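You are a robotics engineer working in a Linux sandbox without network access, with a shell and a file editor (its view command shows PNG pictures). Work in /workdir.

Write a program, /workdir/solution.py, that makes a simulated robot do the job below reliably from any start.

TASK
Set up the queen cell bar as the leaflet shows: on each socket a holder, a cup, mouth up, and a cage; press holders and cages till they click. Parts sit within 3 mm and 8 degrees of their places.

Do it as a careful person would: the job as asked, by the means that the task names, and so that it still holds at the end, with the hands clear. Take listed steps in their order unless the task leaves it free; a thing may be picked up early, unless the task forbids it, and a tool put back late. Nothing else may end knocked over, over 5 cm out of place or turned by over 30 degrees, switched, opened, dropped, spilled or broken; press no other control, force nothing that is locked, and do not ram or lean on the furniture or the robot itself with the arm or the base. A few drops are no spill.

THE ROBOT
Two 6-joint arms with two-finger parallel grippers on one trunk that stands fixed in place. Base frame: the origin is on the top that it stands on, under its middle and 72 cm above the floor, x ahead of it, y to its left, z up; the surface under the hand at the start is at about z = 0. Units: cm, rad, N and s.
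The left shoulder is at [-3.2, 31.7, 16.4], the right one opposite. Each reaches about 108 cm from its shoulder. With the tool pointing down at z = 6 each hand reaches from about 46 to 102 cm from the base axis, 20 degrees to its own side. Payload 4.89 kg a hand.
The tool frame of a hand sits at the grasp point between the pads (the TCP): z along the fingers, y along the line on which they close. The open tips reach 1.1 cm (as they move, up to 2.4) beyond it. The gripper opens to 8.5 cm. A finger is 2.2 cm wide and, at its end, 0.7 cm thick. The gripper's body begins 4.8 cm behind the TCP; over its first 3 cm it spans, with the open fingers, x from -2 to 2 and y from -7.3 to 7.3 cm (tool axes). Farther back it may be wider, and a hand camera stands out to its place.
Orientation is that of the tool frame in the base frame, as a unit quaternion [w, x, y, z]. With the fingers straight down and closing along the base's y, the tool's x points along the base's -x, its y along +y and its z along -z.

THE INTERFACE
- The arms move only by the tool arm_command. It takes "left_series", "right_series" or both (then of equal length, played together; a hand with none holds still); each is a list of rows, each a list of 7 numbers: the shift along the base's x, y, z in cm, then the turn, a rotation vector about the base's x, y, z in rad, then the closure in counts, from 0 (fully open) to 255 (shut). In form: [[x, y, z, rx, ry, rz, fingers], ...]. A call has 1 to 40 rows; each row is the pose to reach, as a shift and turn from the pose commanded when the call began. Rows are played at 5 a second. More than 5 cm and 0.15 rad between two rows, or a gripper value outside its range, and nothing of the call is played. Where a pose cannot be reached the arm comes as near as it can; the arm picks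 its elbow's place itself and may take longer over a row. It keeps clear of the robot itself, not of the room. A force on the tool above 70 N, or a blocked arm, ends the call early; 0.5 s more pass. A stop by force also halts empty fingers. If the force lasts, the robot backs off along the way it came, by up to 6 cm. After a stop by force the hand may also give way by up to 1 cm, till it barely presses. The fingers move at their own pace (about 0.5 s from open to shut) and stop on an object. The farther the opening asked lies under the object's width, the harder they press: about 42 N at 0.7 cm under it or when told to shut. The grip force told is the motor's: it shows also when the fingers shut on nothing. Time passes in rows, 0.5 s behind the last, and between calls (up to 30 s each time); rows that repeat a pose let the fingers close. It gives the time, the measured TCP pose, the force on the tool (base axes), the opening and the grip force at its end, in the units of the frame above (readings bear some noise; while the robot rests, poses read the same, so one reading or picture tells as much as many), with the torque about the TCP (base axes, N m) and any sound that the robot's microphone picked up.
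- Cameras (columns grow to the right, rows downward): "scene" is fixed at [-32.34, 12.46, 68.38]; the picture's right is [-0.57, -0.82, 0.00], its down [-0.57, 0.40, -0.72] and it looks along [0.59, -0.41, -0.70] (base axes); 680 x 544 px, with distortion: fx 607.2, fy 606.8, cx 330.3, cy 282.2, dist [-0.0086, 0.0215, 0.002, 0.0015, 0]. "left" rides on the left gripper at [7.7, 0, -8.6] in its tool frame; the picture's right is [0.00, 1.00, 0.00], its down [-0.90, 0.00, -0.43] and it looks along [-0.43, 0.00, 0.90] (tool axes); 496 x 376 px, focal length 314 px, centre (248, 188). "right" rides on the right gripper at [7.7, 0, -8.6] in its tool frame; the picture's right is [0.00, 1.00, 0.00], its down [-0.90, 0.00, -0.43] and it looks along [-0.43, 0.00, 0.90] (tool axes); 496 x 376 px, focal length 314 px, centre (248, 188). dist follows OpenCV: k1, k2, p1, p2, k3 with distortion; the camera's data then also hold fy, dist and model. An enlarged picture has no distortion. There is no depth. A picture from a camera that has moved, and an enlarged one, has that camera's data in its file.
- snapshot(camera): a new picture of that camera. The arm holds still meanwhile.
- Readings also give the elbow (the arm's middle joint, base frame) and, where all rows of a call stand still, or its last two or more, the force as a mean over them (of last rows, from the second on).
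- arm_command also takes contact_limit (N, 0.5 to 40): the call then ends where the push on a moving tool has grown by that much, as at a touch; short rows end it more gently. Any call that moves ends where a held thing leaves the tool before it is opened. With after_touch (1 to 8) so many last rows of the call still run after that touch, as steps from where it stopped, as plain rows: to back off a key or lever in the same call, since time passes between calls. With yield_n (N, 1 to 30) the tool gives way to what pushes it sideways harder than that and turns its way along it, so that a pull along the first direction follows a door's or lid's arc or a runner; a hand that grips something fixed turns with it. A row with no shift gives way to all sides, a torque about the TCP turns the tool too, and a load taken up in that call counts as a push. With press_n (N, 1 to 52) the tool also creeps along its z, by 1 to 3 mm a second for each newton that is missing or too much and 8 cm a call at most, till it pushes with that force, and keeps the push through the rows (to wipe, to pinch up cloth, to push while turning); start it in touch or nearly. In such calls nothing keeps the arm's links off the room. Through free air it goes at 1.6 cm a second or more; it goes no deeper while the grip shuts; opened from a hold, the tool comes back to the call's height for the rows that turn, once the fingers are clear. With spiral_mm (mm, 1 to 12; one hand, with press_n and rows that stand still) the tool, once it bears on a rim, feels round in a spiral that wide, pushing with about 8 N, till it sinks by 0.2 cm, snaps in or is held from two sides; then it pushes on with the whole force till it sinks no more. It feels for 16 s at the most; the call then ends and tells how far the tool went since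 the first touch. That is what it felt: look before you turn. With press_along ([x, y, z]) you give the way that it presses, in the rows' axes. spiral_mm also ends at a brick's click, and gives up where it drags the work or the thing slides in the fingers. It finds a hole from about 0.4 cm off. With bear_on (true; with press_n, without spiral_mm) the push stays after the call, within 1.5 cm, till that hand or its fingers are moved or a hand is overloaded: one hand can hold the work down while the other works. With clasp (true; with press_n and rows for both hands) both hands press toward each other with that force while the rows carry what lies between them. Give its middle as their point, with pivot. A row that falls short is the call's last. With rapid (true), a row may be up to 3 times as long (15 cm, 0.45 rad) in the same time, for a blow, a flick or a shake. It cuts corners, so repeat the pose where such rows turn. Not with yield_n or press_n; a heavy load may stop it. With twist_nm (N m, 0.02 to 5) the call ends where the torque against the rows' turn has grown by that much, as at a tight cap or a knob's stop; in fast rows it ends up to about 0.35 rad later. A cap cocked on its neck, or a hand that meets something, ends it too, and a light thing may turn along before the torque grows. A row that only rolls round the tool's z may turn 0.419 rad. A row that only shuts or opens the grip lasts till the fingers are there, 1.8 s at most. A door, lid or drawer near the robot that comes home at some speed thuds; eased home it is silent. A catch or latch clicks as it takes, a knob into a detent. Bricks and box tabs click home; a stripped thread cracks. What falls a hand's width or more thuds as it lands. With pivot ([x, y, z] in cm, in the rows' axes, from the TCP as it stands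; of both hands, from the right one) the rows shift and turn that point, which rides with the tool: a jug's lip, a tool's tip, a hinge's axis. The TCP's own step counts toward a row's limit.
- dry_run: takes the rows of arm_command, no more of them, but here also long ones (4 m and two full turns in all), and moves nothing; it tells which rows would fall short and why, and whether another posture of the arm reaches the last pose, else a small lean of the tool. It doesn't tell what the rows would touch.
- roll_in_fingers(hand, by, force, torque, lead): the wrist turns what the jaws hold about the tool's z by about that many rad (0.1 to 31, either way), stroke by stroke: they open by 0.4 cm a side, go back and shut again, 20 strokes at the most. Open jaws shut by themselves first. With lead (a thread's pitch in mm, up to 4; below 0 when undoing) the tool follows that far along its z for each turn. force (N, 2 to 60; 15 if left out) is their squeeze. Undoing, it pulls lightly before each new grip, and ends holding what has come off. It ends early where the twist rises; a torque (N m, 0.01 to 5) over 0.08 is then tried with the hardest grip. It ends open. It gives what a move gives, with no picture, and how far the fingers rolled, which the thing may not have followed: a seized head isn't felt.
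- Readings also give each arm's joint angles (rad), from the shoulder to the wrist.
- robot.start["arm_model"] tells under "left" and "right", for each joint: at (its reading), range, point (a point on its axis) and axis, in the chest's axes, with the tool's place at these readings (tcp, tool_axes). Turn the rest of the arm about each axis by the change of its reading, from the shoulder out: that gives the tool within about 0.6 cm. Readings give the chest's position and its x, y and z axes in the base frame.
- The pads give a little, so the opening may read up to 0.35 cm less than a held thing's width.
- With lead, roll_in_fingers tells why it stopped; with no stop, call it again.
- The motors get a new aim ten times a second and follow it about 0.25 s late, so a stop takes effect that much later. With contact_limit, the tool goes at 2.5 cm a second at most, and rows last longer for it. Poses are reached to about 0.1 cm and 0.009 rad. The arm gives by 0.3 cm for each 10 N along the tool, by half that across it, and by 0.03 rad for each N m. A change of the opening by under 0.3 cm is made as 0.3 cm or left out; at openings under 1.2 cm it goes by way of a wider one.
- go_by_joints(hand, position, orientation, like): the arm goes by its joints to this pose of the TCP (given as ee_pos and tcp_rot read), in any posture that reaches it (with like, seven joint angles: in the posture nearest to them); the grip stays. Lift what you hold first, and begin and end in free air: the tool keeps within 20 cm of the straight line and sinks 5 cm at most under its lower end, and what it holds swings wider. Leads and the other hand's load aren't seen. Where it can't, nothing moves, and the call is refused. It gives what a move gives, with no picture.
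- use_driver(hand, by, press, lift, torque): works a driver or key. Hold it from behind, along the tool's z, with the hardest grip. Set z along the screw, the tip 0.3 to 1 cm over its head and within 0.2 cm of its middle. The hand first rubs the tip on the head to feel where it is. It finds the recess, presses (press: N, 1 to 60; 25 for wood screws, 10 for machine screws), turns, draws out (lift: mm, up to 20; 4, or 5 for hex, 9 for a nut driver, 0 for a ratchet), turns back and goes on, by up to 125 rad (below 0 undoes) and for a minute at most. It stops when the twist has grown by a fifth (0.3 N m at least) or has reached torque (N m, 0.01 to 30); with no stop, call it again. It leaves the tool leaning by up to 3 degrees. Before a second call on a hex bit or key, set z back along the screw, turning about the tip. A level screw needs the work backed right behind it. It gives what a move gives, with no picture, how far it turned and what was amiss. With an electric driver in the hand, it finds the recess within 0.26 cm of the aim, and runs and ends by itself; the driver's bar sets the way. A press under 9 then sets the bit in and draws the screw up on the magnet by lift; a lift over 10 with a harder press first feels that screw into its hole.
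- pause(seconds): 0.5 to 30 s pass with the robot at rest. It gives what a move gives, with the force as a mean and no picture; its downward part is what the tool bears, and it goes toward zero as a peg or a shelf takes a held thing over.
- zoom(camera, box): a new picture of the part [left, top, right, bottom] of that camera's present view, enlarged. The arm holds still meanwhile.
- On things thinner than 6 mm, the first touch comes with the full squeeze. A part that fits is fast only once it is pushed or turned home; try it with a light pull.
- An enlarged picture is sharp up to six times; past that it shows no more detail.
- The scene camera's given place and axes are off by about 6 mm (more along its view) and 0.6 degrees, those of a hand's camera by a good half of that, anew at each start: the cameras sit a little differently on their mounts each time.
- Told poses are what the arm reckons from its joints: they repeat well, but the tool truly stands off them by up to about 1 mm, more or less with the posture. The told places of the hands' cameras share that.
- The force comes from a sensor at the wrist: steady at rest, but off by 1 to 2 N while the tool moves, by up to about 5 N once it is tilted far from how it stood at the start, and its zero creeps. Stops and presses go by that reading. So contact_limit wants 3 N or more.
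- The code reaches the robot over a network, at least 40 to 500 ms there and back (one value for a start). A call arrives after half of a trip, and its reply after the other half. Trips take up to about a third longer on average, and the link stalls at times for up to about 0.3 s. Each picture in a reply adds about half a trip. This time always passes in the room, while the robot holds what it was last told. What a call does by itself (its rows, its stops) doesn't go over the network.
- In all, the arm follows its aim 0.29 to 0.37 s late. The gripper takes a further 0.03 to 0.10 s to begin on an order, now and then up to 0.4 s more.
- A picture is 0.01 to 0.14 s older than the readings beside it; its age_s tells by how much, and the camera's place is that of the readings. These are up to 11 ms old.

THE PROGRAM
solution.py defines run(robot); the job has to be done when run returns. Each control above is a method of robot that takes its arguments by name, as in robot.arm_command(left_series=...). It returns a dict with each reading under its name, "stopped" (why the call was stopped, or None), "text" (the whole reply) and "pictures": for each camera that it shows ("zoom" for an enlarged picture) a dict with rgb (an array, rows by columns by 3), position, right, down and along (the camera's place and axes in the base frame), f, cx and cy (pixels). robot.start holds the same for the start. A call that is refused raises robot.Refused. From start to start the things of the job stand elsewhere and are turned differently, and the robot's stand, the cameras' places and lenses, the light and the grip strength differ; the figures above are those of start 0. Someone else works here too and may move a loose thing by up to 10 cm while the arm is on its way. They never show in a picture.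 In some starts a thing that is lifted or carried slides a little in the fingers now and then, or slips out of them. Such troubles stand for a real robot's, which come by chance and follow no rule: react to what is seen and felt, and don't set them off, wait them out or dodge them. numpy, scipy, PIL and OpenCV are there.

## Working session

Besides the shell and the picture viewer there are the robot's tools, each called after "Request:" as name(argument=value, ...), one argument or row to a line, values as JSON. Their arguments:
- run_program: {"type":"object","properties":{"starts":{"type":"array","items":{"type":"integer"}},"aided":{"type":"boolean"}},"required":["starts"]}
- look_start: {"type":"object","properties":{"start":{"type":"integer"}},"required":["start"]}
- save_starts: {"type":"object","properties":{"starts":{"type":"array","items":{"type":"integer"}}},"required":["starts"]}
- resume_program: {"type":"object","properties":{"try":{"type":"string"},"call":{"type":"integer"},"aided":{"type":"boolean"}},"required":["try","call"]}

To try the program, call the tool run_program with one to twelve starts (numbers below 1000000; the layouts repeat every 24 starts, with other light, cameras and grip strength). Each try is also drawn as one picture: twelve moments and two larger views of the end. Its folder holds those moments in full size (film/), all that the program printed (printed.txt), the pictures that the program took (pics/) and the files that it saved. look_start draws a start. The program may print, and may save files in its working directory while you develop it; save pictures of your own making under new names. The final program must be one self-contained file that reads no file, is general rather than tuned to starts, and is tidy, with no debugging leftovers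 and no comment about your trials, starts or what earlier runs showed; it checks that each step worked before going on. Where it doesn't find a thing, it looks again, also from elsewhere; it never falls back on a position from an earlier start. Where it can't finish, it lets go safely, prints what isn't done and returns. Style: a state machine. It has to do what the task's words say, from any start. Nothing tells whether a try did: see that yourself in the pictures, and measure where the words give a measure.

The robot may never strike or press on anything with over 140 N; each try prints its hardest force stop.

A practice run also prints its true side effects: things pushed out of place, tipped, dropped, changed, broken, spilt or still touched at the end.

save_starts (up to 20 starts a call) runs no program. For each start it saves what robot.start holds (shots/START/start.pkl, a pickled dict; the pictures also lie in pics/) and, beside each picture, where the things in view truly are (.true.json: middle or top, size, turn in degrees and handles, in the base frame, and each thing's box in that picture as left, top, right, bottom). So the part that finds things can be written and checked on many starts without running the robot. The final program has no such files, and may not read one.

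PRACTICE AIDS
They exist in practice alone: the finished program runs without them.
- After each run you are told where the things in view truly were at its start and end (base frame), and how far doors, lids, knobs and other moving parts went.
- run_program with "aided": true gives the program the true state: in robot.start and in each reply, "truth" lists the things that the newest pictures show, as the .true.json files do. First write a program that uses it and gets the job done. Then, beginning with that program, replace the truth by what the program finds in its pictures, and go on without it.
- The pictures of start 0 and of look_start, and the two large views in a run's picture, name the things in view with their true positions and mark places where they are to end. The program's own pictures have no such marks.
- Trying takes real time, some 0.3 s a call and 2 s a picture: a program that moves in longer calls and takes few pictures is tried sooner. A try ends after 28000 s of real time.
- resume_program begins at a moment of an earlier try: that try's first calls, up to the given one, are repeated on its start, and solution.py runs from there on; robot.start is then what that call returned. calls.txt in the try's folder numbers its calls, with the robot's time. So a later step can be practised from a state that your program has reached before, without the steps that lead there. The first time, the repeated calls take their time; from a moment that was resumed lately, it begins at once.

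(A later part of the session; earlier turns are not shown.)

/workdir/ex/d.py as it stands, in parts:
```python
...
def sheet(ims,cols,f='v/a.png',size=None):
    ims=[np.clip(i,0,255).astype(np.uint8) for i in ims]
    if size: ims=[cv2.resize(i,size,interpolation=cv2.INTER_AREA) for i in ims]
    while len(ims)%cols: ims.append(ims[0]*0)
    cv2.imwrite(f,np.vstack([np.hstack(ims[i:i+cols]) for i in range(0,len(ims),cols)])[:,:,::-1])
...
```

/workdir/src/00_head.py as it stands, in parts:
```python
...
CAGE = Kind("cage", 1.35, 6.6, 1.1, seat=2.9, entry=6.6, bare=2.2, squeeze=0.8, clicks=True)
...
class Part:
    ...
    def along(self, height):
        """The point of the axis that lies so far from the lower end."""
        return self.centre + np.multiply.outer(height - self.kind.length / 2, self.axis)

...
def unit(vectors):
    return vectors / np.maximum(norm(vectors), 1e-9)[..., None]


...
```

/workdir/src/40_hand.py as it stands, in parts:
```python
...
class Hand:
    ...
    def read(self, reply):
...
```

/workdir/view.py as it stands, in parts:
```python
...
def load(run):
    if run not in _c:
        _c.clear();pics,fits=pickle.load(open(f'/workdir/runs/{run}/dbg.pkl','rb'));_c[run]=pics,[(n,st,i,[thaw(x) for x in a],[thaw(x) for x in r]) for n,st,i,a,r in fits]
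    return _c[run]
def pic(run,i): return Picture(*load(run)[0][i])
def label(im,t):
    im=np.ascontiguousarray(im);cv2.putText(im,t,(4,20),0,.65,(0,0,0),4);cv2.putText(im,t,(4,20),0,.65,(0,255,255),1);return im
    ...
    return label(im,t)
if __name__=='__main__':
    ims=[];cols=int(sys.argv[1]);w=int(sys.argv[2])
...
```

```bash
cd /workdir/runs && for s in 2 13 14 15 17 18 19; do echo "== $s"; grep -E "^[A-Z]" 011_start$s/out.txt | awk '{ if ($1=="APPROACH") printf "\n%s ", $0; else if ($2 ~ /^t=/) printf "%s ", substr($1,1,4) $3; else printf "<%s> ", $0 }' | sed -E 's/ +/ /g; s/APPROACH t=[0-9]+ //; s/loose [0-9]+ //; s/CHOO#[0-9]+ //g' | cut -c1-330 | head -40; done
```

```text
== 2
GET_#0 FIND#8 FIND#8 SEAR#12 
#34 [0, 0, 0, 0] left holder[36.88 -5.67 1. ] [0. 0. 1.] tilt 0 cost 1.0 sock 0 fails 0 PICK#37 ALIG#41 INSE#44 RELE#54 VERI#56 SEAR#60 
#127 [0, 0, 0, 0] right holder[36.23 24.9 1. ] [0. 0. 1.] tilt 0 cost 1.3 sock 0 fails 0 PICK#132 ALIG#136 INSE#139 ALIG#142 INSE#148 RELE#164 VERI#166 PUSH#167 VERI#181 
#182 [1, 0, 0, 0] right holder[13.46 6.13 1. ] [0. 0. 1.] tilt 0 cost 0.6 sock 1 fails 0 PICK#186 ALIG#190 INSE#193 RELE#200 VERI#202 PUSH#203 VERI#209 
#210 [1, 1, 0, 0] right holder[22.29 32.25 1. ] [0. 0. 1.] tilt 0 cost 0.8 sock 2 fails 0 PICK#214 ALIG#218 INSE#221 RELE#230 VERI#232 PUSH#233 VERI#246 
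#247 [1, 1, 1, 0] right holder[17.84 9.75 1. ] [0. 0. 1.] tilt 0 cost 1.0 sock 3 fails 0 PICK#250 ALIG#254 INSE#257 RELE#264 VERI#266 PUSH#267 VERI#274 
#275 [1, 1, 1, 1] right cup[19. 12.47 0.8 ] [0. 0. 1.] tilt 0 cost 0.1 sock 0 fails 0 PICK#278 ALIG#282 INSE#285 RELE#287 VERI#289 
#290 [2, 1, 1, 1] right cup[19.72 22.71 0.8 ] [0. 0. 1.] tilt 0 cost 0.2 sock 1 fails 0 PICK#293 ALIG#297 INSE#300 RELE#302 VERI#304 
#305 [2, 2, 1, 1] right cup[49.27 2.55 0.8 ] [0. 0. 1.] tilt 0 cost 0.2 sock 2 fails 0 PICK#311 ALIG#315 INSE#318 RELE#320 VERI#322 
#323 [2, 2, 2, 1] right cup[29.47 22.58 0.8 ] [0. 0. 1.] tilt 0 cost 0.3 sock 3 fails 0 PICK#327 ALIG#331 INSE#334 RELE#336 VERI#338 INSP#339 INSP#341 INSP#343 INSP#345 INSP#347 INSP#349 INSP#351 INSP#353 INSP#355 INSP#357 INSP#359 INSP#361 
#364 [2, 2, 2, 2] right cage[ 35.83 -15.03 1.35] [ 0.83 -0.55 -0. ] tilt 45 cost 0.7 sock 0 fails 0.0 PICK#369 ALIG#373 INSE#376 RELE#385 VERI#387 
#388 [3, 2, 2, 2] right cage[43.7 -9.27 1.35] [0.71 0.7 0. ] tilt 45 cost 0.9 sock 1 fails 0.0 PICK#392 ALIG#396 INSE#399 RELE#409 VERI#411 
#412 [3, 3, 2, 2] right cage[ 20.23 -19.3 1.35] [ 0.89 -0.46 -0. ] tilt 39 cost 1.7 sock 2 fails 0.0 PICK#415 ALIG#419 INSE#422 ALIG#425 INSE#428 ALIG#431 INSE#434 PUT_#437 
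#441 [3, 3, 2, 2] right cage[40.35 -5.86 1.35] [-0.5 -0.87 -0. ] tilt 39 cost 0.8 sock 2 fails 1.5000000000000002 PICK#445 ALIG#449 INSE#452 RELE#460 VERI#462 
#463 [3, 3, 3, 2] right cage[12.55 -2.41 1.35] [0.45 0.9 0. ] tilt 45 cost 1.3 sock 3 fails 4.0 PICK#466 ALIG#470 INSE#473 RELE#480 VERI#482 REVI#483 FINI#483 <Socket 1: complete> <Socket 2: complete> <Socket 3: complete> <Socket 4: complete> 
== 13
GET_#0 FIND#8 FIND#8 SEAR#11 
#37 [0, 0, 0, 0] left holder[ 27.37 -11.92 1. ] [0. 0. 1.] tilt 0 cost 0.9 sock 0 fails 0 PICK#41 ALIG#45 INSE#48 RELE#55 VERI#57 PUSH#58 VERI#72 
#73 [1, 0, 0, 0] left holder[ 17.96 -31.04 1. ] [0. 0. 1.] tilt 0 cost 0.7 sock 1 fails 0 PICK#79 ALIG#83 INSE#86 RELE#94 VERI#96 PUSH#97 VERI#103 
#104 [1, 1, 0, 0] left holder[16.56 -4.31 1. ] [0. 0. 1.] tilt 0 cost 0.7 sock 2 fails 0 PICK#111 ALIG#115 INSE#118 RELE#129 VERI#131 PUSH#132 VERI#147 
#148 [1, 1, 1, 0] left holder[ 32.96 -10.16 1. ] [0. 0. 1.] tilt -12 cost 1.5 sock 3 fails 0 PICK#158 ALIG#162 INSE#165 RELE#173 VERI#175 PUSH#176 VERI#182 
#183 [1, 1, 1, 1] left cup[ 22.46 -28.21 0.8 ] [0. 0. 1.] tilt 0 cost 0.1 sock 0 fails 0 PICK#187 ALIG#191 INSE#194 RELE#196 VERI#198 
#199 [2, 1, 1, 1] left cup[ 9.83 -20.27 0.8 ] [0. 0. 1.] tilt 0 cost 0.1 sock 1 fails 0 PICK#205 ALIG#209 INSE#212 RELE#214 VERI#216 
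#217 [2, 2, 1, 1] left cup[ 30.27 -16.68 0.8 ] [0. 0. 1.] tilt 0 cost 0.8 sock 2 fails 0 PICK#221 ALIG#225 INSE#228 RELE#230 VERI#232 
#233 [2, 2, 2, 1] left cup[11.39 -5.85 0.8 ] [0. 0. 1.] tilt -12 cost 1.0 sock 3 fails 0 PICK#239 ALIG#243 INSE#246 RELE#248 VERI#250 INSP#251 INSP#253 INSP#255 INSP#259 INSP#261 INSP#263 INSP#265 INSP#267 INSP#269 INSP#271 INSP#273 INSP#275 
#277 [2, 2, 2, 2] right cage[ 37.05 -16.13 1.35] [ 0.78 -0.63 -0. ] tilt 39 cost 1.0 sock 2 fails 0.0 PICK#280 ALIG#284 INSE#287 RELE#294 VERI#296 
#297 [2, 2, 3, 2] right cage[ 48.89 -25.06 1.35] [ 0.98 -0.18 -0. ] tilt 33 cost 3.3 sock 1 fails 0.0 PICK#303 ALIG#307 INSE#310 ALIG#313 INSE#316 ALIG#319 INSE#322 PUT_#325 
#330 [2, 2, 3, 2] right cage[ 10.24 -22.25 1.35] [0.87 0.5 0. ] tilt 33 cost 3.7 sock 1 fails 1.5000000000000002 PICK#333 ALIG#337 INSE#341 ALIG#344 INSE#347 ALIG#350 INSE#353 PUT_#356 
#361 [2, 2, 3, 2] right cage[ 10.25 -22.28 1.35] [0.87 0.5 0. ] tilt 33 cost 3.7 sock 1 fails 3.0 PICK#366 ALIG#370 INSE#377 ALIG#380 INSE#383 ALIG#386 INSE#389 PUT_#392 
#397 [2, 2, 3, 2] right cage[ 10.25 -22.18 1.35] [0.87 0.5 0. ] tilt 33 cost 3.7 sock 1 fails 4.5 PICK#401 ALIG#405 INSE#409 ALIG#412 INSE#415 ALIG#418 INSE#421 PUT_#424 
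#429 [2, 2, 3, 2] right cage[ 61.36 -34.47 1.35] [ 1. -0.08 0. ] tilt 0 cost 1.3 sock None fails 0 PICK#434 PUT_#438 
#442 [2, 2, 3, 2] right cage[ 59.7 -32.31 1.35] [-0.5 -0.87 0. ] tilt 45 cost 0.9 sock 0 fails 0.3 PICK#452 ALIG#456 INSE#459 RELE#464 VERI#466 REVI#467 FINI#467 <Socket 1: complete> <Socket 2: not done, it lacks: cage> <Socket 3: complete> <Socket 4: not done, it lacks: cage> 
== 14
GET_#0 FIND#8 FIND#8 SEAR#11 
#28 [0, 0, 0, 0] left holder[ 21.69 -26.46 1. ] [0. 0. 1.] tilt 0 cost 0.9 sock 0 fails 0 PICK#31 ALIG#35 INSE#41 RELE#53 VERI#55 PUSH#56 VERI#64 
#65 [1, 0, 0, 0] left holder[20.96 -4.54 1. ] [0. 0. 1.] tilt 0 cost 0.6 sock 1 fails 0 PICK#68 ALIG#72 INSE#75 RELE#82 VERI#84 PUSH#85 VERI#93 
#94 [1, 1, 0, 0] left holder[33.46 0.15 1. ] [0. 0. 1.] tilt -12 cost 1.4 sock 2 fails 0 PICK#100 ALIG#104 INSE#107 RELE#114 VERI#116 PUSH#117 VERI#132 
#133 [1, 1, 1, 0] left holder[ 7.26 -3.82 1. ] [0. 0. 1.] tilt 35 cost 4.3 sock 3 fails 0 PICK#136 ALIG#140 INSE#143 RELE#151 VERI#153 PUSH#154 VERI#162 
#163 [1, 1, 1, 1] left cup[ 39.79 -19.98 0.8 ] [0. 0. 1.] tilt 0 cost 0.3 sock 0 fails 0 PICK#167 ALIG#171 INSE#174 RELE#176 VERI#178 
#179 [2, 1, 1, 1] left cup[31.29 -4.98 0.8 ] [0. 0. 1.] tilt 0 cost 0.2 sock 1 fails 0 PICK#183 ALIG#187 INSE#190 RELE#192 VERI#194 
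#195 [2, 2, 1, 1] left cup[ 46.46 -29.96 0.8 ] [0. 0. 1.] tilt 0 cost 0.5 sock 2 fails 0 PICK#198 ALIG#202 INSE#205 RELE#207 VERI#209 
#210 [2, 2, 2, 1] left cup[ 15.62 -36.55 0.8 ] [0. 0. 1.] tilt -25 cost 2.3 sock 3 fails 0 PICK#214 RECO#217 SEAR#217 
#217 [2, 2, 2, 1] left cup[ 15.48 -36.53 0.8 ] [0. 0. 1.] tilt -25 cost 1.8 sock 3 fails 1.5 PICK#220 RECO#223 SEAR#223 
#223 [2, 2, 2, 1] left cup[ 15.45 -36.52 0.8 ] [0. 0. 1.] tilt -25 cost 1.8 sock 3 fails 3.0 PICK#226 RECO#229 SEAR#229 
#229 [2, 2, 2, 1] left cup[ 15.45 -36.52 0.8 ] [0. 0. 1.] tilt -25 cost 1.8 sock 3 fails 4.5 PICK#232 RECO#235 SEAR#235 INSP#235 <INSPECT was interrupted: the arm fell short> RECO#236 SEAR#236 INSP#236 <INSPECT was interrupted: the arm fell short> RECO#237 SEAR#237 INSP#237 INSP#239 INSP#241 INSP#243 INSP#245 INSP#247 INSP#249 I
#259 [2, 2, 2, 1] right cage[ 31.43 -13.02 1.35] [-0.81 0.59 0. ] tilt 39 cost 2.2 sock 2 fails 0.0 PICK#265 ALIG#269 INSE#273 RELE#279 VERI#281 
#282 [2, 2, 3, 1] right cage[ 48.6 -35.13 1.35] [0.38 0.93 0. ] tilt 45 cost 2.2 sock 0 fails 0.5 PICK#287 ALIG#291 INSE#295 RELE#302 VERI#304 
#305 [3, 2, 3, 1] left cage[ 18.11 -33.56 1.35] [-0.66 0.75 0. ] tilt 45 cost 6.8 sock 1 fails 4.5 PICK#310 RECO#313 SEAR#313 
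#313 [3, 2, 3, 1] right cage[ 53.52 -45.94 1.35] [0.96 0.26 0. ] tilt 0 cost 1.5 sock None fails 0.0 PICK#320 PUT_#324 
#328 [3, 2, 3, 1] right cage[ 48.49 -43.57 1.35] [-0.5 -0.87 0. ] tilt 45 cost 0.9 sock 1 fails 0.3 PICK#334 ALIG#338 INSE#341 RELE#348 VERI#350 REVI#351 FINI#351 <Socket 1: complete> <Socket 2: complete> <Socket 3: complete> <Socket 4: not done, it lacks: cup, cage> 
== 15
GET_#0 FIND#8 FIND#8 SEAR#12 
#40 [0, 0, 0, 0] left holder[35.99 -6.12 1. ] [0. 0. 1.] tilt 0 cost 0.9 sock 0 fails 0 PICK#43 ALIG#47 INSE#50 RELE#59 VERI#61 PUSH#62 VERI#75 
#76 [1, 0, 0, 0] left holder[38.11 15.52 1. ] [0. 0. 1.] tilt 0 cost 0.6 sock 1 fails 0 PICK#79 ALIG#83 INSE#86 RELE#92 VERI#94 PUSH#95 VERI#101 
#102 [1, 1, 0, 0] left holder[35.61 24.44 1. ] [0. 0. 1.] tilt 0 cost 0.7 sock 2 fails 0 PICK#105 ALIG#109 INSE#112 RELE#120 VERI#122 PUSH#123 VERI#136 
#137 [1, 1, 1, 0] left holder[26.14 15.29 1. ] [0. 0. 1.] tilt 0 cost 1.0 sock 3 fails 0 PICK#140 ALIG#144 INSE#147 RELE#155 VERI#157 PUSH#158 VERI#165 
#166 [1, 1, 1, 1] left cup[44.35 -4.06 0.8 ] [0. 0. 1.] tilt 0 cost 0.1 sock 0 fails 0 PICK#171 ALIG#175 INSE#178 RELE#180 VERI#182 
#183 [2, 1, 1, 1] left cup[47.86 12.23 0.8 ] [0. 0. 1.] tilt 0 cost 0.2 sock 1 fails 0 PICK#190 ALIG#194 INSE#197 RELE#199 VERI#201 
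#202 [2, 2, 1, 1] left cup[18.67 6.07 0.8 ] [0. 0. 1.] tilt 0 cost 0.2 sock 2 fails 0 PICK#205 RECO#209 SEAR#209 
#209 [2, 2, 1, 1] left cup[23.54 20.13 0.8 ] [0. 0. 1.] tilt 0 cost 0.2 sock 2 fails 0 PICK#213 ALIG#217 INSE#220 RELE#222 VERI#224 
#225 [2, 2, 2, 1] left cup[18.58 14.95 0.8 ] [0. 0. 1.] tilt 0 cost 0.3 sock 3 fails 0 PICK#228 ALIG#232 INSE#235 RELE#237 VERI#239 INSP#240 INSP#242 INSP#244 INSP#246 INSP#248 INSP#250 INSP#252 
#254 [2, 2, 2, 2] right cage[ 33.15 -33.92 1.35] [-0.04 -1. -0. ] tilt 45 cost 0.9 sock 0 fails 0.0 PICK#262 ALIG#266 INSE#269 ALIG#272 INSE#275 ALIG#278 INSE#281 PUT_#284 
#288 [2, 2, 2, 2] right cage[ 39.56 -12.94 1.35] [-0.34 0.94 0. ] tilt 39 cost 1.5 sock 0 fails 0.0 PICK#293 ALIG#297 INSE#300 RELE#309 VERI#311 
#312 [3, 2, 2, 2] right cage[ 26.1 -29.89 1.35] [0.97 0.26 0. ] tilt 45 cost 1.1 sock 1 fails 0.5 PICK#320 ALIG#324 INSE#327 RELE#335 VERI#337 
#338 [3, 3, 2, 2] right cage[ 13.92 -13.8 1.35] [ 0.81 -0.59 -0. ] tilt 39 cost 1.0 sock 2 fails 1.0 PICK#342 ALIG#346 INSE#349 RELE#356 VERI#358 
#359 [3, 3, 3, 2] right cage[16.44 6.93 1.35] [-0. -1. -0.] tilt 45 cost 1.5 sock 3 fails 1.5000000000000002 PICK#362 ALIG#366 INSE#369 ALIG#372 INSE#375 ALIG#378 INSE#381 PUT_#384 
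#388 [3, 3, 3, 2] right cage[ 40.37 -17.07 1.35] [ 0. -1. -0.] tilt 45 cost 1.0 sock 3 fails 3.0 PICK#392 ALIG#396 INSE#399 ALIG#402 INSE#405 ALIG#408 INSE#411 PUT_#414 
#418 [3, 3, 3, 2] right cage[ 40.41 -17.07 1.35] [ 0. -1. -0.] tilt 45 cost 0.9 sock 3 fails 4.5 PICK#422 ALIG#426 INSE#429 ALIG#432 INSE#435 ALIG#438 INSE#441 PUT_#444 REVI#448 FINI#448 <Socket 1: complete> <Socket 2: complete> <Socket 3: complete> <Socket 4: not done, it lacks: cage> 
== 17
GET_#0 FIND#8 FIND#8 SEAR#11 
#33 [0, 0, 0, 0] left holder[29.99 -8.47 1. ] [0. 0. 1.] tilt 0 cost 0.9 sock 0 fails 0 PICK#37 ALIG#41 INSE#44 RELE#53 VERI#55 PUSH#56 VERI#69 
#70 [1, 0, 0, 0] left holder[ 34.18 -17.33 1. ] [0. 0. 1.] tilt 0 cost 0.7 sock 1 fails 0 PICK#74 ALIG#78 INSE#81 RELE#89 VERI#91 PUSH#92 VERI#100 
#101 [1, 1, 0, 0] left holder[14.74 -1.16 1. ] [0. 0. 1.] tilt 0 cost 1.0 sock 2 fails 0 PICK#104 ALIG#108 INSE#111 RELE#118 VERI#120 PUSH#121 VERI#136 
#137 [1, 1, 1, 0] left holder[ 8.42 -5.02 1. ] [0. 0. 1.] tilt 25 cost 2.9 sock 3 fails 0 PICK#141 ALIG#145 INSE#148 RELE#157 VERI#159 PUSH#160 VERI#168 
#169 [1, 1, 1, 1] left cup[ 30.25 -15.26 0.8 ] [0. 0. 1.] tilt 0 cost 0.1 sock 0 fails 0 PICK#172 ALIG#176 INSE#179 RELE#181 VERI#183 
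#184 [2, 1, 1, 1] left cup[ 9.06 -17.51 0.8 ] [0. 0. 1.] tilt 0 cost 0.1 sock 1 fails 0 PICK#189 ALIG#193 INSE#196 RELE#198 VERI#200 
#201 [2, 2, 1, 1] left cup[20.28 -5.13 0.8 ] [0. 0. 1.] tilt 0 cost 0.3 sock 2 fails 0 PICK#205 ALIG#209 INSE#212 RELE#214 VERI#216 
#217 [2, 2, 2, 1] left cup[ 16.75 -36.8 0.8 ] [0. 0. 1.] tilt -25 cost 1.4 sock 3 fails 0 PICK#222 ALIG#226 INSE#229 RELE#231 VERI#233 INSP#234 INSP#236 INSP#238 INSP#240 INSP#242 INSP#244 INSP#246 INSP#248 SEAR#251 INSP#262 
#264 [2, 2, 2, 2] right cage[ 46.72 -28.41 1.35] [ 0.64 -0.77 -0. ] tilt 39 cost 0.9 sock 2 fails 0.0 PICK#270 ALIG#274 INSE#277 RELE#284 VERI#286 
#287 [2, 2, 3, 2] right cage[ 36.52 -45.09 1.35] [-0.63 -0.78 -0. ] tilt 45 cost 1.8 sock 0 fails 0.0 PICK#293 ALIG#297 INSE#300 RELE#307 VERI#309 
#310 [3, 2, 3, 2] right cage[ 41.95 -22.06 1.35] [0.49 0.87 0. ] tilt 39 cost 1.8 sock 3 fails 2.0 PICK#314 ALIG#318 INSE#322 RELE#329 VERI#331 
#332 [3, 2, 3, 3] right cage[ 23.14 -41.38 1.35] [-0.72 0.7 0. ] tilt 39 cost 4.8 sock None fails 0.0 PICK#336 PUT_#340 
#344 [3, 2, 3, 3] right cage[ 27.01 -39.29 1.35] [-0. -1. 0.] tilt 57 cost 2.5 sock 1 fails 0.3 PICK#349 ALIG#353 INSE#356 RELE#363 VERI#365 REVI#366 FINI#366 <Socket 1: complete> <Socket 2: complete> <Socket 3: complete> <Socket 4: complete> 
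== 18
GET_#0 FIND#8 FIND#8 SEAR#11 
#31 [0, 0, 0, 0] left holder[24.62 14.29 1. ] [0. 0. 1.] tilt 0 cost 1.0 sock 0 fails 0 SEAR#35 
#35 [0, 0, 0, 0] left holder[18.81 13.78 1. ] [0. 0. 1.] tilt 0 cost 0.7 sock 0 fails 0 PICK#39 ALIG#43 INSE#46 RELE#52 VERI#54 PUSH#55 VERI#70 
#71 [1, 0, 0, 0] left holder[32.82 -5.06 1. ] [0. 0. 1.] tilt 0 cost 0.5 sock 1 fails 0 PICK#74 ALIG#78 INSE#81 RELE#89 VERI#91 PUSH#92 VERI#100 
#101 [1, 1, 0, 0] left holder[ 33.94 -15.18 1. ] [0. 0. 1.] tilt 0 cost 0.5 sock 2 fails 0 PICK#104 ALIG#108 INSE#111 RELE#118 VERI#120 PUSH#121 VERI#136 
#137 [1, 1, 1, 0] left holder[23.83 21.27 1. ] [0. 0. 1.] tilt 0 cost 1.0 sock 3 fails 0 PICK#140 ALIG#144 INSE#147 RELE#155 VERI#157 PUSH#158 VERI#164 
#165 [1, 1, 1, 1] left cup[ 9.6 -13.03 0.8 ] [0. 0. 1.] tilt 0 cost 0.2 sock 0 fails 0 PICK#168 ALIG#172 INSE#175 RELE#177 VERI#179 
#180 [2, 1, 1, 1] left cup[30.78 -0.58 0.8 ] [0. 0. 1.] tilt 0 cost 0.1 sock 1 fails 0 
#183 [2, 1, 1, 1] left cup[39.34 -9.17 0.8 ] [0. 0. 1.] tilt 0 cost 0.6 sock 1 fails 0 PICK#188 ALIG#192 INSE#195 RELE#197 VERI#199 
#200 [2, 2, 1, 1] left cup[ 29.29 -18.73 0.8 ] [0. 0. 1.] tilt 0 cost 1.4 sock 2 fails 0 
#203 [2, 2, 1, 1] left cup[30.71 -0.54 0.8 ] [-0. -0. -1.] tilt -35 cost 5.1 sock None fails 0.3 
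#207 [2, 2, 1, 1] left cup[30.75 -0.57 0.8 ] [-0. -0. 1.] tilt 0 cost 0.2 sock 2 fails 0.6 
#210 [2, 2, 1, 1] left cup[30.72 -0.54 0.8 ] [-0. -0. -1.] tilt -35 cost 5.2 sock None fails 0.8999999999999999 
#214 [2, 2, 1, 1] left cup[30.75 -0.55 0.8 ] [-0. -0. 1.] tilt 0 cost 0.2 sock 2 fails 1.2 
#217 [2, 2, 1, 1] left cup[ 29.23 -18.7 0.8 ] [-0. -0. -1.] tilt -35 cost 6.6 sock None fails 0.3 
#220 [2, 2, 1, 1] left cup[ 29.21 -18.72 0.8 ] [-0. -0. 1.] tilt 0 cost 1.6 sock 2 fails 0.6 
#223 [2, 2, 1, 1] left cup[30.74 -0.58 0.8 ] [-0. -0. -1.] tilt -35 cost 5.1 sock None fails 1.5 
#227 [2, 2, 1, 1] left cup[30.76 -0.59 0.8 ] [-0. -0. 1.] tilt 0 cost 0.2 sock 2 fails 1.8 
#230 [2, 2, 1, 1] left cup[ 29.23 -18.7 0.8 ] [-0. -0. -1.] tilt -35 cost 6.6 sock None fails 0.8999999999999999 
#233 [2, 2, 1, 1] left cup[ 29.21 -18.69 0.8 ] [-0. -0. 1.] tilt 0 cost 1.6 sock 2 fails 1.2 
#236 [2, 2, 1, 1] left cup[30.72 -0.56 0.8 ] [-0. -0. -1.] tilt -35 cost 5.1 sock None fails 2.1 
#240 [2, 2, 1, 1] left cup[30.74 -0.58 0.8 ] [-0. -0. 1.] tilt 0 cost 0.2 sock 2 fails 2.4 
#243 [2, 2, 1, 1] left cup[ 29.22 -18.69 0.8 ] [-0. -0. -1.] tilt -35 cost 6.6 sock None fails 1.5 
#246 [2, 2, 1, 1] left cup[ 29.28 -18.7 0.8 ] [-0. -0. 1.] tilt 0 cost 1.5 sock 2 fails 1.8 
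#249 [2, 2, 1, 1] left cup[30.75 -0.53 0.8 ] [-0. -0. -1.] tilt -35 cost 5.1 sock None fails 2.6999999999999997 
#253 [2, 2, 1, 1] left cup[30.75 -0.55 0.8 ] [-0. -0. 1.] tilt 0 cost 0.2 sock 2 fails 2.9999999999999996 
#256 [2, 2, 1, 1] left cup[ 29.25 -18.7 0.8 ] [-0. -0. -1.] tilt -35 cost 6.6 sock None fails 2.1 
#259 [2, 2, 1, 1] left cup[ 29.23 -18.7 0.8 ] [-0. -0. 1.] tilt 0 cost 1.6 sock 2 fails 2.4 
#262 [2, 2, 1, 1] left cup[30.72 -0.56 0.8 ] [-0. -0. -1.] tilt -35 cost 5.1 sock None fails 3.2999999999999994 
#265 [2, 2, 1, 1] left cup[30.74 -0.56 0.8 ] [-0. -0. 1.] tilt 0 cost 0.2 sock 2 fails 3.599999999999999 
#268 [2, 2, 1, 1] left cup[ 29.24 -18.69 0.8 ] [-0. -0. -1.] tilt -35 cost 6.6 sock None fails 2.6999999999999997 
#271 [2, 2, 1, 1] left cup[ 29.22 -18.71 0.8 ] [-0. -0. 1.] tilt 0 cost 1.6 sock 2 fails 2.9999999999999996 
#275 [2, 2, 1, 1] left cup[30.7 -0.55 0.8 ] [-0. -0. -1.] tilt -35 cost 5.1 sock None fails 3.899999999999999 
#279 [2, 2, 1, 1] left cup[30.71 -0.57 0.8 ] [-0. -0. 1.] tilt 0 cost 0.2 sock 2 fails 4.199999999999999 
#282 [2, 2, 1, 1] left cup[ 29.22 -18.7 0.8 ] [-0. -0. -1.] tilt -35 cost 6.6 sock None fails 3.2999999999999994 
#285 [2, 2, 1, 1] left cup[ 29.22 -18.71 0.8 ] [-0. -0. 1.] tilt 0 cost 1.6 sock 2 fails 3.599999999999999 
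#290 [2, 2, 1, 1] left cup[30.72 -0.55 0.8 ] [-0. -0. -1.] tilt -35 cost 5.1 sock None fails 4.499999999999999 
#294 [2, 2, 1, 1] left cup[30.71 -0.55 0.8 ] [-0. -0. 1.] tilt 0 cost 0.2 sock 2 fails 4.799999999999999 
#297 [2, 2, 1, 1] left cup[ 29.22 -18.69 0.8 ] [-0. -0. -1.] tilt -35 cost 6.6 sock None fails 3.899999999999999 
#300 [2, 2, 1, 1] left cup[ 29.26 -18.71 0.8 ] [-0. -0. 1.] tilt 0 cost 1.5 sock 2 fails 4.199999999999999 
== 19
GET_#0 FIND#8 FIND#8 SEAR#12 
#53 [0, 0, 0, 0] left holder[18.1 17.27 1. ] [0. 0. 1.] tilt 0 cost 0.9 sock 0 fails 0 PICK#57 ALIG#61 INSE#64 RELE#70 VERI#72 PUSH#73 VERI#84 
#85 [1, 0, 0, 0] left holder[40.85 41.21 1. ] [0. 0. 1.] tilt 0 cost 0.7 sock 1 fails 0 PICK#89 ALIG#93 INSE#96 RELE#103 VERI#105 PUSH#106 VERI#112 
#113 [1, 1, 0, 0] left holder[27.36 45.02 1. ] [0. 0. 1.] tilt -12 cost 1.7 sock 2 fails 0 PICK#116 ALIG#120 INSE#123 RELE#131 VERI#133 PUSH#134 VERI#147 
#148 [1, 1, 1, 0] left holder[18.32 45.13 1. ] [0. 0. 1.] tilt 35 cost 3.6 sock 3 fails 0 PICK#152 RECO#155 SEAR#155 
#155 [1, 1, 1, 0] left holder[18.26 45.19 1. ] [0. 0. 1.] tilt 35 cost 3.3 sock 3 fails 1.5 PICK#158 RECO#161 SEAR#161 
#161 [1, 1, 1, 0] left holder[18.26 45.18 1. ] [0. 0. 1.] tilt 35 cost 3.3 sock 3 fails 3.0 PICK#164 RECO#167 SEAR#167 
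#167 [1, 1, 1, 0] left holder[18.26 45.19 1. ] [0. 0. 1.] tilt 35 cost 3.3 sock 3 fails 4.5 PICK#170 RECO#173 SEAR#173 
#173 [1, 1, 1, 0] left cup[44.13 27.5 0.8 ] [0. 0. 1.] tilt 0 cost 0.4 sock 0 fails 0 PICK#178 ALIG#182 INSE#185 RELE#187 VERI#189 
#190 [2, 1, 1, 0] left cup[41.36 24.4 0.8 ] [0. 0. 1.] tilt 0 cost 0.2 sock 1 fails 0 PICK#195 ALIG#199 INSE#202 RELE#204 VERI#206 
#207 [2, 2, 1, 0] left cup[12.91 9.74 0.8 ] [0. 0. 1.] tilt 0 cost 0.1 sock 2 fails 0 PICK#211 ALIG#215 INSE#218 RELE#220 VERI#222 INSP#223 INSP#225 SEAR#227 INSP#232 SEAR#234 INSP#239 SEAR#241 INSP#246 INSP#248 INSP#250 
#252 [2, 2, 2, 0] left cage[ 32.98 -14.66 1.35] [-0.04 -1. -0. ] tilt 45 cost 0.8 sock 2 fails 0.0 PICK#256 ALIG#260 INSE#263 RELE#270 VERI#272 
#273 [2, 2, 3, 0] left cage[ 42.39 -10.04 1.35] [-0.25 0.97 0. ] tilt 39 cost 1.1 sock 1 fails 0.0 PICK#277 ALIG#281 INSE#284 RELE#292 VERI#294 
#295 [2, 3, 3, 0] left cage[12.23 -1.13 1.35] [-0.04 -1. -0. ] tilt 45 cost 1.7 sock 0 fails 0.0 PICK#299 ALIG#303 INSE#306 RELE#314 VERI#316 REVI#317 FINI#317 <Socket 1: complete> <Socket 2: complete> <Socket 3: complete> <Socket 4: not done, it lacks: holder, cup, cage> 
```

```bash
cd /workdir/runs && seg(){ awk -v a="$2" -v b="$3" '{ if (match($0,/^ +[#p][0-9]+/)) {n=substr($1,2)+0}; if (n>=a && n<=b) print }' $1/out.txt | sed -E 's/ +/ /g' | cut -c1-${4:-260}; }; seg 011_start14 214 217 420; echo; seg 011_start14 235 237 420; echo; seg 011_start14 310 313 420; echo; seg 011_start19 152 155 420; echo; seg 011_start15 205 209; echo; grep -E "^[A-Z]" 011_start16/out.txt | head -12; declare -f seg > ../seg.sh
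```

```text
 p214 fit_resting cup [ 15.48 -36.53 0.8 ] [0. 0. 1.] found 0.95 d[-0.14 0.02 0. ] 0.0deg
 p214 with_ends_told [0. 0. 1.] True
PICK t=318 #214 [2, 2, 2, 1] loose 5 
 #215 l n11 at[ 16.47 -36.07 8.29] err[0.61 0.24 5. ] F[0.9 0.3 1.6] w2.68 {'left hand out ': "row 2 (row 2: the arm would meet the robot's body; short by 0.8 cm and 0.017 rad)"}
 #216 l n1 at[ 16.47 -36.08 8.3 ] err[ 0. -0.01 0.01] F[0.9 0.3 1.7] w2.68 
 #217 l n1 at[ 16.39 -36.06 8.26] err[ 0.53 0.25 -0.03] F[0.8 0.5 1.6] w2.68 {'left hand out ': "row 1 (row 1: the arm would meet the robot's body; short by 0.6 cm and 0.105 rad)"}
RECOVER t=323 #217 [2, 2, 2, 1] loose 5 
SEARCH t=323 #217 [2, 2, 2, 1] loose 5 
CHOOSE t=323 #217 [2, 2, 2, 1] loose 5 
APPROACH t=323 #217 [2, 2, 2, 1] loose 5 left cup[ 15.48 -36.53 0.8 ] [0. 0. 1.] tilt -25 cost 1.8 sock 3 fails 1.5

 #235 l n1 at[ 16.4 -36.06 8.26] err[ 0.57 0.23 -0.03] F[0.6 0.6 1.3] w2.68 {'left hand out ': "row 1 (row 1: the arm would meet the robot's body; short by 0.6 cm and 0.087 rad)"}
RECOVER t=340 #235 [2, 2, 2, 1] loose 5 
SEARCH t=340 #235 [2, 2, 2, 1] loose 5 
CHOOSE t=340 #235 [2, 2, 2, 1] loose 5 
INSPECT t=340 #235 [2, 2, 2, 1] loose 5 
 #236 l n14 at[ 16.4 -36.06 8.26] err[ 1.59 -8.25 -4.91] F[0.9 0.5 1.6] w2.68 {'left hand out ': "row 2 (row 2: the arm would meet the robot's body; short by 0.6 cm and 0.122 rad)"}
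INSPECT was interrupted: the arm fell short
RECOVER t=341 #236 [2, 2, 2, 1] loose 5 
SEARCH t=341 #236 [2, 2, 2, 1] loose 5 
CHOOSE t=341 #236 [2, 2, 2, 1] loose 5 
INSPECT t=341 #236 [2, 2, 2, 1] loose 5 
 #237 l n14 at[ 16.4 -36.06 8.25] err[ 2.72 -10.22 -6.91] F[0.8 0.7 1.6] w8.47 {'left hand out ': "row 2 (row 2: the arm would meet the robot's body; short by 0.8 cm and 0.122 rad)"}
INSPECT was interrupted: the arm fell short
RECOVER t=342 #237 [2, 2, 2, 1] loose 5 
SEARCH t=342 #237 [2, 2, 2, 1] loose 5 
CHOOSE t=342 #237 [2, 2, 2, 1] loose 5 
INSPECT t=342 #237 [2, 2, 2, 1] loose 5 

 p310 fit_resting cage [ 18.02 -33.46 1.35] [-0.66 0.75 0. ] found 0.94 d[-0.09 0.1 0. ] 0.0deg
 p310 with_ends_told [-0.66 0.75 0. ] True
PICK t=480 #310 [3, 2, 3, 1] loose 3 
 #311 l n12 at[ 17.54 -32.01 8.36] err[ 0.97 -0.22 5.65] F[-2.1 2.1 -1.5] w4.24 {'left hand out ': "row 1 (row 1: the arm would meet the robot's body; short by 0.5 cm and 0.0 rad)"}
 #312 l n1 at[ 17.54 -32.01 8.36] err[0. 0. 0.] F[-2. 2.2 -1.6] w4.24 
 #313 l n1 at[ 16.52 -31.81 7.71] err[-0.05 -0.02 0. ] F[-2. 2.6 -1.4] w4.24 
RECOVER t=485 #313 [3, 2, 3, 1] loose 3 
SEARCH t=485 #313 [3, 2, 3, 1] loose 3 
CHOOSE t=485 #313 [3, 2, 3, 1] loose 3 
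APPROACH t=485 #313 [3, 2, 3, 1] loose 3 right cage[ 53.52 -45.94 1.35] [0.96 0.26 0. ] tilt 0 cost 1.5 sock None fails 0.0

 p152 fit_resting holder [18.26 45.19 1. ] [0. 0. 1.] found 0.97 d[-0.06 0.06 0. ] 0.0deg
 p152 with_ends_told [0. 0. 1.] True
PICK t=190 #152 [1, 1, 1, 0] loose 9 
 #153 l n11 at[19.1 44.93 7.92] err[ 0.22 -0.1 4.83] F[-0.5 -0.4 0.2] w3.32 {'left hand out ': "row 2 (row 2: the arm would meet the robot's body; short by 0.7 cm and 0.0 rad)"}
 #154 l n1 at[19.1 44.93 7.93] err[0. 0. 0.01] F[-0.4 -0.6 0. ] w3.32 
 #155 l n1 at[19.1 44.93 7.93] err[ 0.22 -0.1 -0.16] F[-0.6 -0.4 0.1] w3.32 
RECOVER t=194 #155 [1, 1, 1, 0] loose 9 
SEARCH t=194 #155 [1, 1, 1, 0] loose 9 
CHOOSE t=194 #155 [1, 1, 1, 0] loose 9 
APPROACH t=194 #155 [1, 1, 1, 0] loose 9 left holder[18.26 45.19 1. ] [0. 0. 1.] tilt 35 cost 3.3 sock 3 fails 1.5

 p205 fit_resting cup [18.68 6.1 0.8 ] [0. 0. 1.] found 0.92 d[0.01 0.03 0. ] 0.0deg
 p205 with_ends_told [0. 0. 1.] True
PICK t=285 #205 [2, 2, 1, 1] loose 6 
 #206 l n10 at[18.66 6.11 3.19] err[-0.02 0.01 0.02] F[0.1 0.2 0.9] w2.67 
 #207 l n1 at[18.65 6.11 3.18] err[-0.01 0. -0.01] F[0.4 0.1 0.4] w0.99 
 #208 l n1 at[18.65 6.11 3.18] err[0. 0. 0.] F[0.4 0.3 0.2] w2.67 
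 #209 l n4 at[18.65 6.1 8.2 ] err[-0.03 0. 0.03] F[ 0.6 0.1 -0.6] w2.67 
RECOVER t=294 #209 [2, 2, 1, 1] loose 6 
SEARCH t=294 #209 [2, 2, 1, 1] loose 6 
CHOOSE t=294 #209 [2, 2, 1, 1] loose 6 
APPROACH t=294 #209 [2, 2, 1, 1] loose 6 left cup[23.54 20.13 0.8 ] [0. 0. 1.] tilt 0 cost 0.2 sock 2 fails 0

GET_READY t=0 #0 [0, 0, 0, 0] loose 0 
FIND_BAR t=9 #8 [0, 0, 0, 0] loose 0 
FIND_LEAFLET t=9 #8 [0, 0, 0, 0] loose 0 
SEARCH t=24 #12 [0, 0, 0, 0] loose 0 
SEARCH was interrupted: there is no clear way
RECOVER t=85 #50 [0, 0, 0, 0] loose 10 
SEARCH t=85 #50 [0, 0, 0, 0] loose 10 
SEARCH was interrupted: there is no clear way
RECOVER t=149 #81 [0, 0, 0, 0] loose 10 
SEARCH t=149 #81 [0, 0, 0, 0] loose 10 
SEARCH was interrupted: there is no clear way
RECOVER t=206 #109 [0, 0, 0, 0] loose 10 
```

```bash
cd /workdir/runs && . ../seg.sh; seg 011_start13 304 316 200; echo; seg 011_start13 337 344 200; echo; seg 011_start15 262 272 200; echo; seg 011_start15 362 372 200;echo; seg 011_start2 419 425 200
```

```text
 #304 r n10 at[ 50.09 -25.27 2.85] err[0.04 0.04 0. ] F[ 0.3 0.8 -1.2] w4.15 
 #305 r n1 at[ 50.1 -25.26 2.87] err[0.01 0.01 0.02] F[ 0.9 0.4 -0.5] w2.67 
 TRUE ref cage d[-0.07 0.04 0.05] tilt 90 yaw -99.0
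 #307 r n4 at[ 49.99 -25.29 7.82] err[-0.06 0.02 -0.03] F[ 0.3 0.5 -2.1] w2.67 low[ 45.51 -24.47 6.34] 
ALIGN t=433 #307 [2, 2, 3, 2] loose 2 
 #308 r n22 at[ 25.81 -18.86 12.15] err[-0.02 -0. 0. ] F[-1.6 1.3 -0.6] w2.67 low[ 25.02 -20.19 7.61] 
 p309 bar True [ 27.21 -22.29] -45.11
 TRUE held cage d[ 0.03 -0.05 -0.08] tilt 180 yaw 60.0
 p310 fit_part cage [ 25.04 -20.14 10.92] [0.01 0. 1. ] found 0.45 d[-0.03 0.01 -0.06] 0.0deg
INSERT t=439 #310 [2, 2, 3, 2] loose 2 
 #311 r n1 at[ 25.88 -18.95 11.55] err[-0. -0.09 -0.05] F[-1.8 1.5 -0.5] w2.67 low[ 25.11 -20.25 6.94] 
 #312 r n21 at[ 25.86 -18.93 11.16] err[-0.02 -0.07 3.66] F[-2. 1.5 1.5] w2.67 low[ 25.09 -20.23 6.55] {'stopped': 'touch'}
 #313 r n1 at[ 25.88 -18.84 12.19] err[-0. 0.02 -0.01] F[-2.3 1.7 -0.9] w2.67 low[ 25.08 -20.15 7.59] 
ALIGN t=444 #313 [2, 2, 3, 2] loose 2 
 #314 r n3 at[ 25.87 -18.84 12.18] err[-0.01 0.02 -0.02] F[-2. 1.4 -0.9] w2.67 low[ 25.07 -20.15 7.58] 
 p315 bar True [ 27.2 -22.29] -45.12
 TRUE held cage d[ 0.02 -0.06 -0.02] tilt 180 yaw 60.0
 p316 fit_part cage [ 25.08 -20.14 10.92] [0. 0. 1.] found 0.52 d[ 0. -0. 0.] 0.0deg
INSERT t=445 #316 [2, 2, 3, 2] loose 2 

 #337 r n4 at[ 11.37 -21.86 7.81] err[-0.08 -0.07 -0.04] F[-0.6 0.7 -1.2] w2.51 low[ 7.46 -24.12 6.24] 
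ALIGN t=480 #337 [2, 2, 3, 2] loose 2 
 #338 r n22 at[ 25.13 -19.02 12.29] err[-0. 0.05 -0.08] F[-2.6 1.5 -0.7] w2.51 low[ 23.99 -20.09 7.77] 
 #339 r n2 at[ 25.86 -18.74 12.03] err[ 0. 0.02 -0.01] F[-2.6 1.3 -0.4] w2.51 low[ 25.06 -20.11 7.52] 
 p340 bar True [ 27.18 -22.29] -45.10
 TRUE held cage d[-0.07 -0.13 -0.07] tilt 179 yaw 79.0
 p341 fit_part cage [ 25.06 -20.06 10.82] [0. 0. 1.] found 0.52 d[-0.02 0.01 -0.05] 0.0deg
INSERT t=487 #341 [2, 2, 3, 2] loose 2 
 #342 r n1 at[ 25.92 -18.93 11.57] err[ 0.05 -0.11 0. ] F[-2.2 0.9 0. ] w2.51 low[ 25.13 -20.25 6.99] 
 #343 r n21 at[ 25.91 -18.89 11.08] err[ 0.04 -0.07 3.61] F[-2.2 0.9 1.5] w2.51 low[ 25.1 -20.22 6.51] {'stopped': 'touch'}
 #344 r n1 at[ 25.82 -18.85 12.14] err[-0.05 -0.03 -0.03] F[-2. 1.6 -0.6] w2.51 low[ 25.03 -20.23 7.58] 
ALIGN t=492 #344 [2, 2, 3, 2] loose 2 

 p262 fit_resting cage [ 33.02 -33.82 1.35] [-0.04 -1. 0. ] found 0.95 d[-0.13 0.1 0. ] 0.0deg
 p262 with_ends_told [-0.04 -1. 0. ] True
PICK t=384 #262 [2, 2, 2, 2] loose 4 
 #263 r n11 at[ 32.95 -36.02 2.66] err[ 0.02 0.01 -0.05] F[ 1.5 -0.7 1.4] w4.22 
 #264 r n1 at[ 32.94 -36.03 2.66] err[-0.01 -0.01 0. ] F[ 1.5 -0.9 1.8] w2.67 
 TRUE ref cage d[0.06 0.12 0.05] tilt 90 yaw -168.0
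 #266 r n4 at[ 32.92 -36.02 7.77] err[-0.01 0.01 0.06] F[ 1.2 -1.1 1. ] w2.67 low[ 33.14 -30.52 6.42] 
ALIGN t=393 #266 [2, 2, 2, 2] loose 3 
 #267 r n24 at[27.14 4.04 13.07] err[-0.01 0.05 -0.04] F[ 1.1 -1.8 -0.3] w2.64 low[28.45 4.04 7.56] 
 p268 bar True [28.4 -5.09] -89.95
 TRUE held cage d[-0.15 0.06 -0.07] tilt 178 yaw 169.0
 p269 fit_part cage [28.43 4.02 10.81] [-0. 0. 1.] found 0.59 d[-0.01 -0.02 -0.05] 0.1deg
INSERT t=399 #269 [2, 2, 2, 2] loose 3 
 #270 r n1 at[27.19 3.95 12.55] err[ 0.09 0.02 -0.02] F[ 1.5 -2.1 0.1] w2.64 low[28.5 3.92 6.98] 
 #271 r n21 at[27.13 3.97 12.16] err[0.03 0.04 3.69] F[ 1. -1.4 1.1] w2.64 low[28.44 3.94 6.59] {'stopped': 'touch'}
 #272 r n1 at[27.14 3.89 13.15] err[ 0.04 -0.04 -0.02] F[ 1.2 -2.1 -0.5] w2.64 low[28.43 3.91 7.58] 
ALIGN t=404 #272 [2, 2, 2, 2] loose 3 

 p362 fit_resting cage [16.4 6.75 1.35] [ 0. -1. 0.] found 0.89 d[-0.03 -0.19 0. ] 0.2deg
 p362 with_ends_told [ 0. -1. 0.] True
PICK t=552 #362 [3, 3, 3, 2] loose 2 
 #363 r n10 at[16.53 4.63 2.79] err[0.12 0.09 0.08] F[ 1.6 -0.9 1.2] w4.16 
 #364 r n1 at[16.52 4.62 2.79] err[-0.01 -0.01 0. ] F[ 1.7 -0.6 1.6] w2.64 
 TRUE ref cage d[-0.01 0.15 -0.05] tilt 90 yaw -1.0
 #366 r n4 at[16.42 4.53 7.64] err[ 0.01 -0.01 -0.07] F[ 0.8 -0.7 0.9] w2.64 low[16.4 9.95 6.17] 
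ALIGN t=559 #366 [3, 3, 3, 2] loose 1 
 #367 r n22 at[ 26.93 -14.07 13.05] err[-0.01 0.02 0.02] F[ 1.2 -2.8 0.8] w2.64 low[ 28.36 -14.04 7.62] 
 p368 bar True [28.37 -5.08] -90.00
 TRUE held cage d[ 0.13 0.07 -0.07] tilt 179 yaw 168.0
 p369 fit_part cage [ 28.34 -14.02 10.83] [ 0. -0. 1.] found 0.44 d[-0.03 0.06 -0.14] 0.0deg
INSERT t=565 #369 [3, 3, 3, 2] loose 1 
 #370 r n1 at[ 26.95 -14.06 12.55] err[-0.01 0.08 -0.02] F[ 1.1 -1.6 -0.7] w2.64 low[ 28.37 -13.99 6.99] 
 #371 r n21 at[ 26.99 -14.11 12.08] err[0.03 0.03 3.61] F[ 1.1 -2.2 1.4] w2.64 low[ 28.41 -14.04 6.52] {'stopped': 'touch'}
 #372 r n1 at[ 26.87 -14.21 13.14] err[-0.09 -0.07 -0.03] F[ 1. -2. -0.4] w2.64 low[ 28.27 -14.19 7.57] 
ALIGN t=569 #372 [3, 3, 3, 2] loose 1 

 #419 r n4 at[ 22.14 -20.23 7.78] err[ 0.03 0. -0.01] F[ 0.1 2. -1.2] w2.67 low[ 17.39 -17.75 6.32] 
ALIGN t=602 #419 [3, 3, 2, 2] loose 1 
 #420 r n23 at[26.78 -3. 12.97] err[-0.07 -0.1 0.02] F[ 0.1 -1.5 0.9] w2.67 low[28.25 -3.03 7.62] 
 p421 bar True [28.32 0.09] -90.11
 TRUE held cage d[-0.04 0. 0.19] tilt 2 yaw 172.0
 p422 fit_part cage [28.25 -2.99 10.99] [0. 0. 1.] found 0.66 d[0.01 0.01 0.08] 0.0deg
INSERT t=608 #422 [3, 3, 2, 2] loose 1 
 #423 r n1 at[26.9 -2.9 12.24] err[ 0.07 0.02 -0.03] F[-0.3 -1.5 0.9] w2.67 low[28.38 -2.92 6.97] 
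 #424 r n21 at[26.91 -2.91 10.78] err[0.08 0.01 2.61] F[ 0. -1. 0.5] w2.67 low[28.4 -2.91 5.51] {'stopped': 'touch'}
 #425 r n2 at[26.82 -2.85 12.91] err[-0.01 0.07 0.04] F[-0.1 -1.3 0.2] w2.67 low[28.31 -2.85 7.64] 
ALIGN t=614 #425 [3, 3, 2, 2] loose 1 
```

```bash
cd /workdir && cat dev.py | head -50; cat ex/d.py; cat > ex/e1.py <<'E'
exec(open('/workdir/view.py').read().split("if __name__")[0])
ims=[]
for s in (13,15,2,18):
    run=f'011_start{s}'
    for f in load(run)[1]:
        if f[0]=='with_ends_told' and f[3][0].kind is CAGE and f[1]=='inspect':
            p=pic(run,f[2]);part=f[3][0];sight=unit(p.eye-part.centre);t=replace(part,axis=part.axis*np.sign(sight@part.axis))
            c=unit(p.eye-t.along(6.6))@t.axis
            if len([i for i in ims if i[0]==s])<6: ims.append((s,label(np.array(load(run)[0][f[2]][0]['rgb']),f'{s}:{f[2]} c{c:.2f} k{f[4][0].known} top{f[4][0].axis@t.axis>0}')))
sheet([i[1] for i in ims],6,size=(330,250))
E
python3 ex/e1.py
```

```text
import json,pickle,glob,time,sys
SRC=''.join(open(f).read() for f in sorted(glob.glob('/workdir/src/*.py')))
exec(compile(SRC,'src','exec'))
np.set_printoptions(precision=2,suppress=True,linewidth=170)
KN={'cup holder':HOLDER,'cell cup':CUP,'cell cage':CAGE}
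BARS={10:(23.5,0,-90),18:(18.5,-15,-90),20:(28.5,-5,-90)}
def truth(s):
    th={}
    for c in ['scene','left','right']:
        for t in json.load(open(f'/workdir/shots/{s%24}/pics/000_{c}.true.json'))['things']: th[(t['name'],tuple(t['centre']))]=t
    return list(th.values())
def true_room(s):
    st=pickle.load(open(f'/workdir/shots/{s%24}/start.pkl','rb'))
    room=Room([Arm('left',st),Arm('right',st)]);b=BARS.get(s%24)
    for t in truth(s):
        y=np.radians(t['yaw'])
        if t['name'] in KN: room.loose.append(Part(KN[t['name']],np.array(t['centre'])*[1,1,1.35/1.4 if t['tilt'] else 1],level(y) if t['tilt'] else UP,True))
        if t['name']=='queen cell bar': b=(*t['centre'][:2],t['yaw'])
        if 'leaflet' in t['name']: room.leaflet=flat_pose(*t['centre'][:2],y)@flat_pose(0,-9.65,0)
    room.bar=flat_pose(b[0],b[1],np.radians(b[2]));room.bulky=[(place(room.bar,[50,37,0]),10,17)]
    return room
exec(open('/workdir/dev.py').read())
import os
def logs(ss=range(24)):
    for s in ss:
        f=sorted(glob.glob(f'/workdir/runs/0[01][089]_start{s}/log.pkl'))
        if f: yield (s,*pickle.load(open(f[0],'rb')))
def tparts(tr): return [Part(KN[t['name']],np.array(t['centre'])*[1,1,1.35/1.4 if t['tilt'] else 1],level(np.radians(t['yaw'])) if t['tilt'] else UP,True) for t in tr if t['name'] in KN]
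def sheet(ims,cols,f='v/a.png',size=None):
    ims=[np.clip(i,0,255).astype(np.uint8) for i in ims]
    if size: ims=[cv2.resize(i,size,interpolation=cv2.INTER_AREA) for i in ims]
    while len(ims)%cols: ims.append(ims[0]*0)
    cv2.imwrite(f,np.vstack([np.hstack(ims[i:i+cols]) for i in range(0,len(ims),cols)])[:,:,::-1])
def draw(p,lines,im=None,col=(0,255,255)):
    im=np.ascontiguousarray(p.rgb.astype(np.uint8)) if im is None else im
    for q in p.pixels(lines.mean(1) if lines.ndim==3 else lines): 
        if abs(q).max()<2000: cv2.circle(im,tuple(np.round(q*16).astype(int)),18,col,-1,cv2.LINE_AA,4)
    return im
def screens(tool,w):
    b=hand_balls(w);b=b[b[:,2]>-7];return np.column_stack([place(tool,b[:,:3]),b[:,3]])
def calib(log,n):
    L=[l for l in log if l[0]=='pad' and l[1]==n];tm=L[0][3];ps=[Picture(l[2],tm) for l in L]
    pose,f=find_pads(ps,np.eye(4))
    return tm,np.linalg.inv(pose)@tm,pose,f,ps
def overview(log):
    C={n:calib(log,n) for n in('left','right')};P=[];col={}
    for tag,n,d,q in log[::-1]:
        if tag=='pad': continue
        tool=camera_pose(d)@np.linalg.inv(C[n][0])
        col.setdefault(n,np.median(Picture(d,tool).colour[:200].reshape(-1,3),0))
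        P.insert(0,Picture(d,tool@C[n][1],screens(tool,8.5),col[n]));P[0].q=q
    return C,P

def cached():
    if not os.path.exists('/tmp/ov.pkl'): pickle.dump([(s,overview(log)[1],tr) for s,log,tr in logs()],open('/tmp/ov.pkl','wb'))
    return pickle.load(open('/tmp/ov.pkl','rb'))
```

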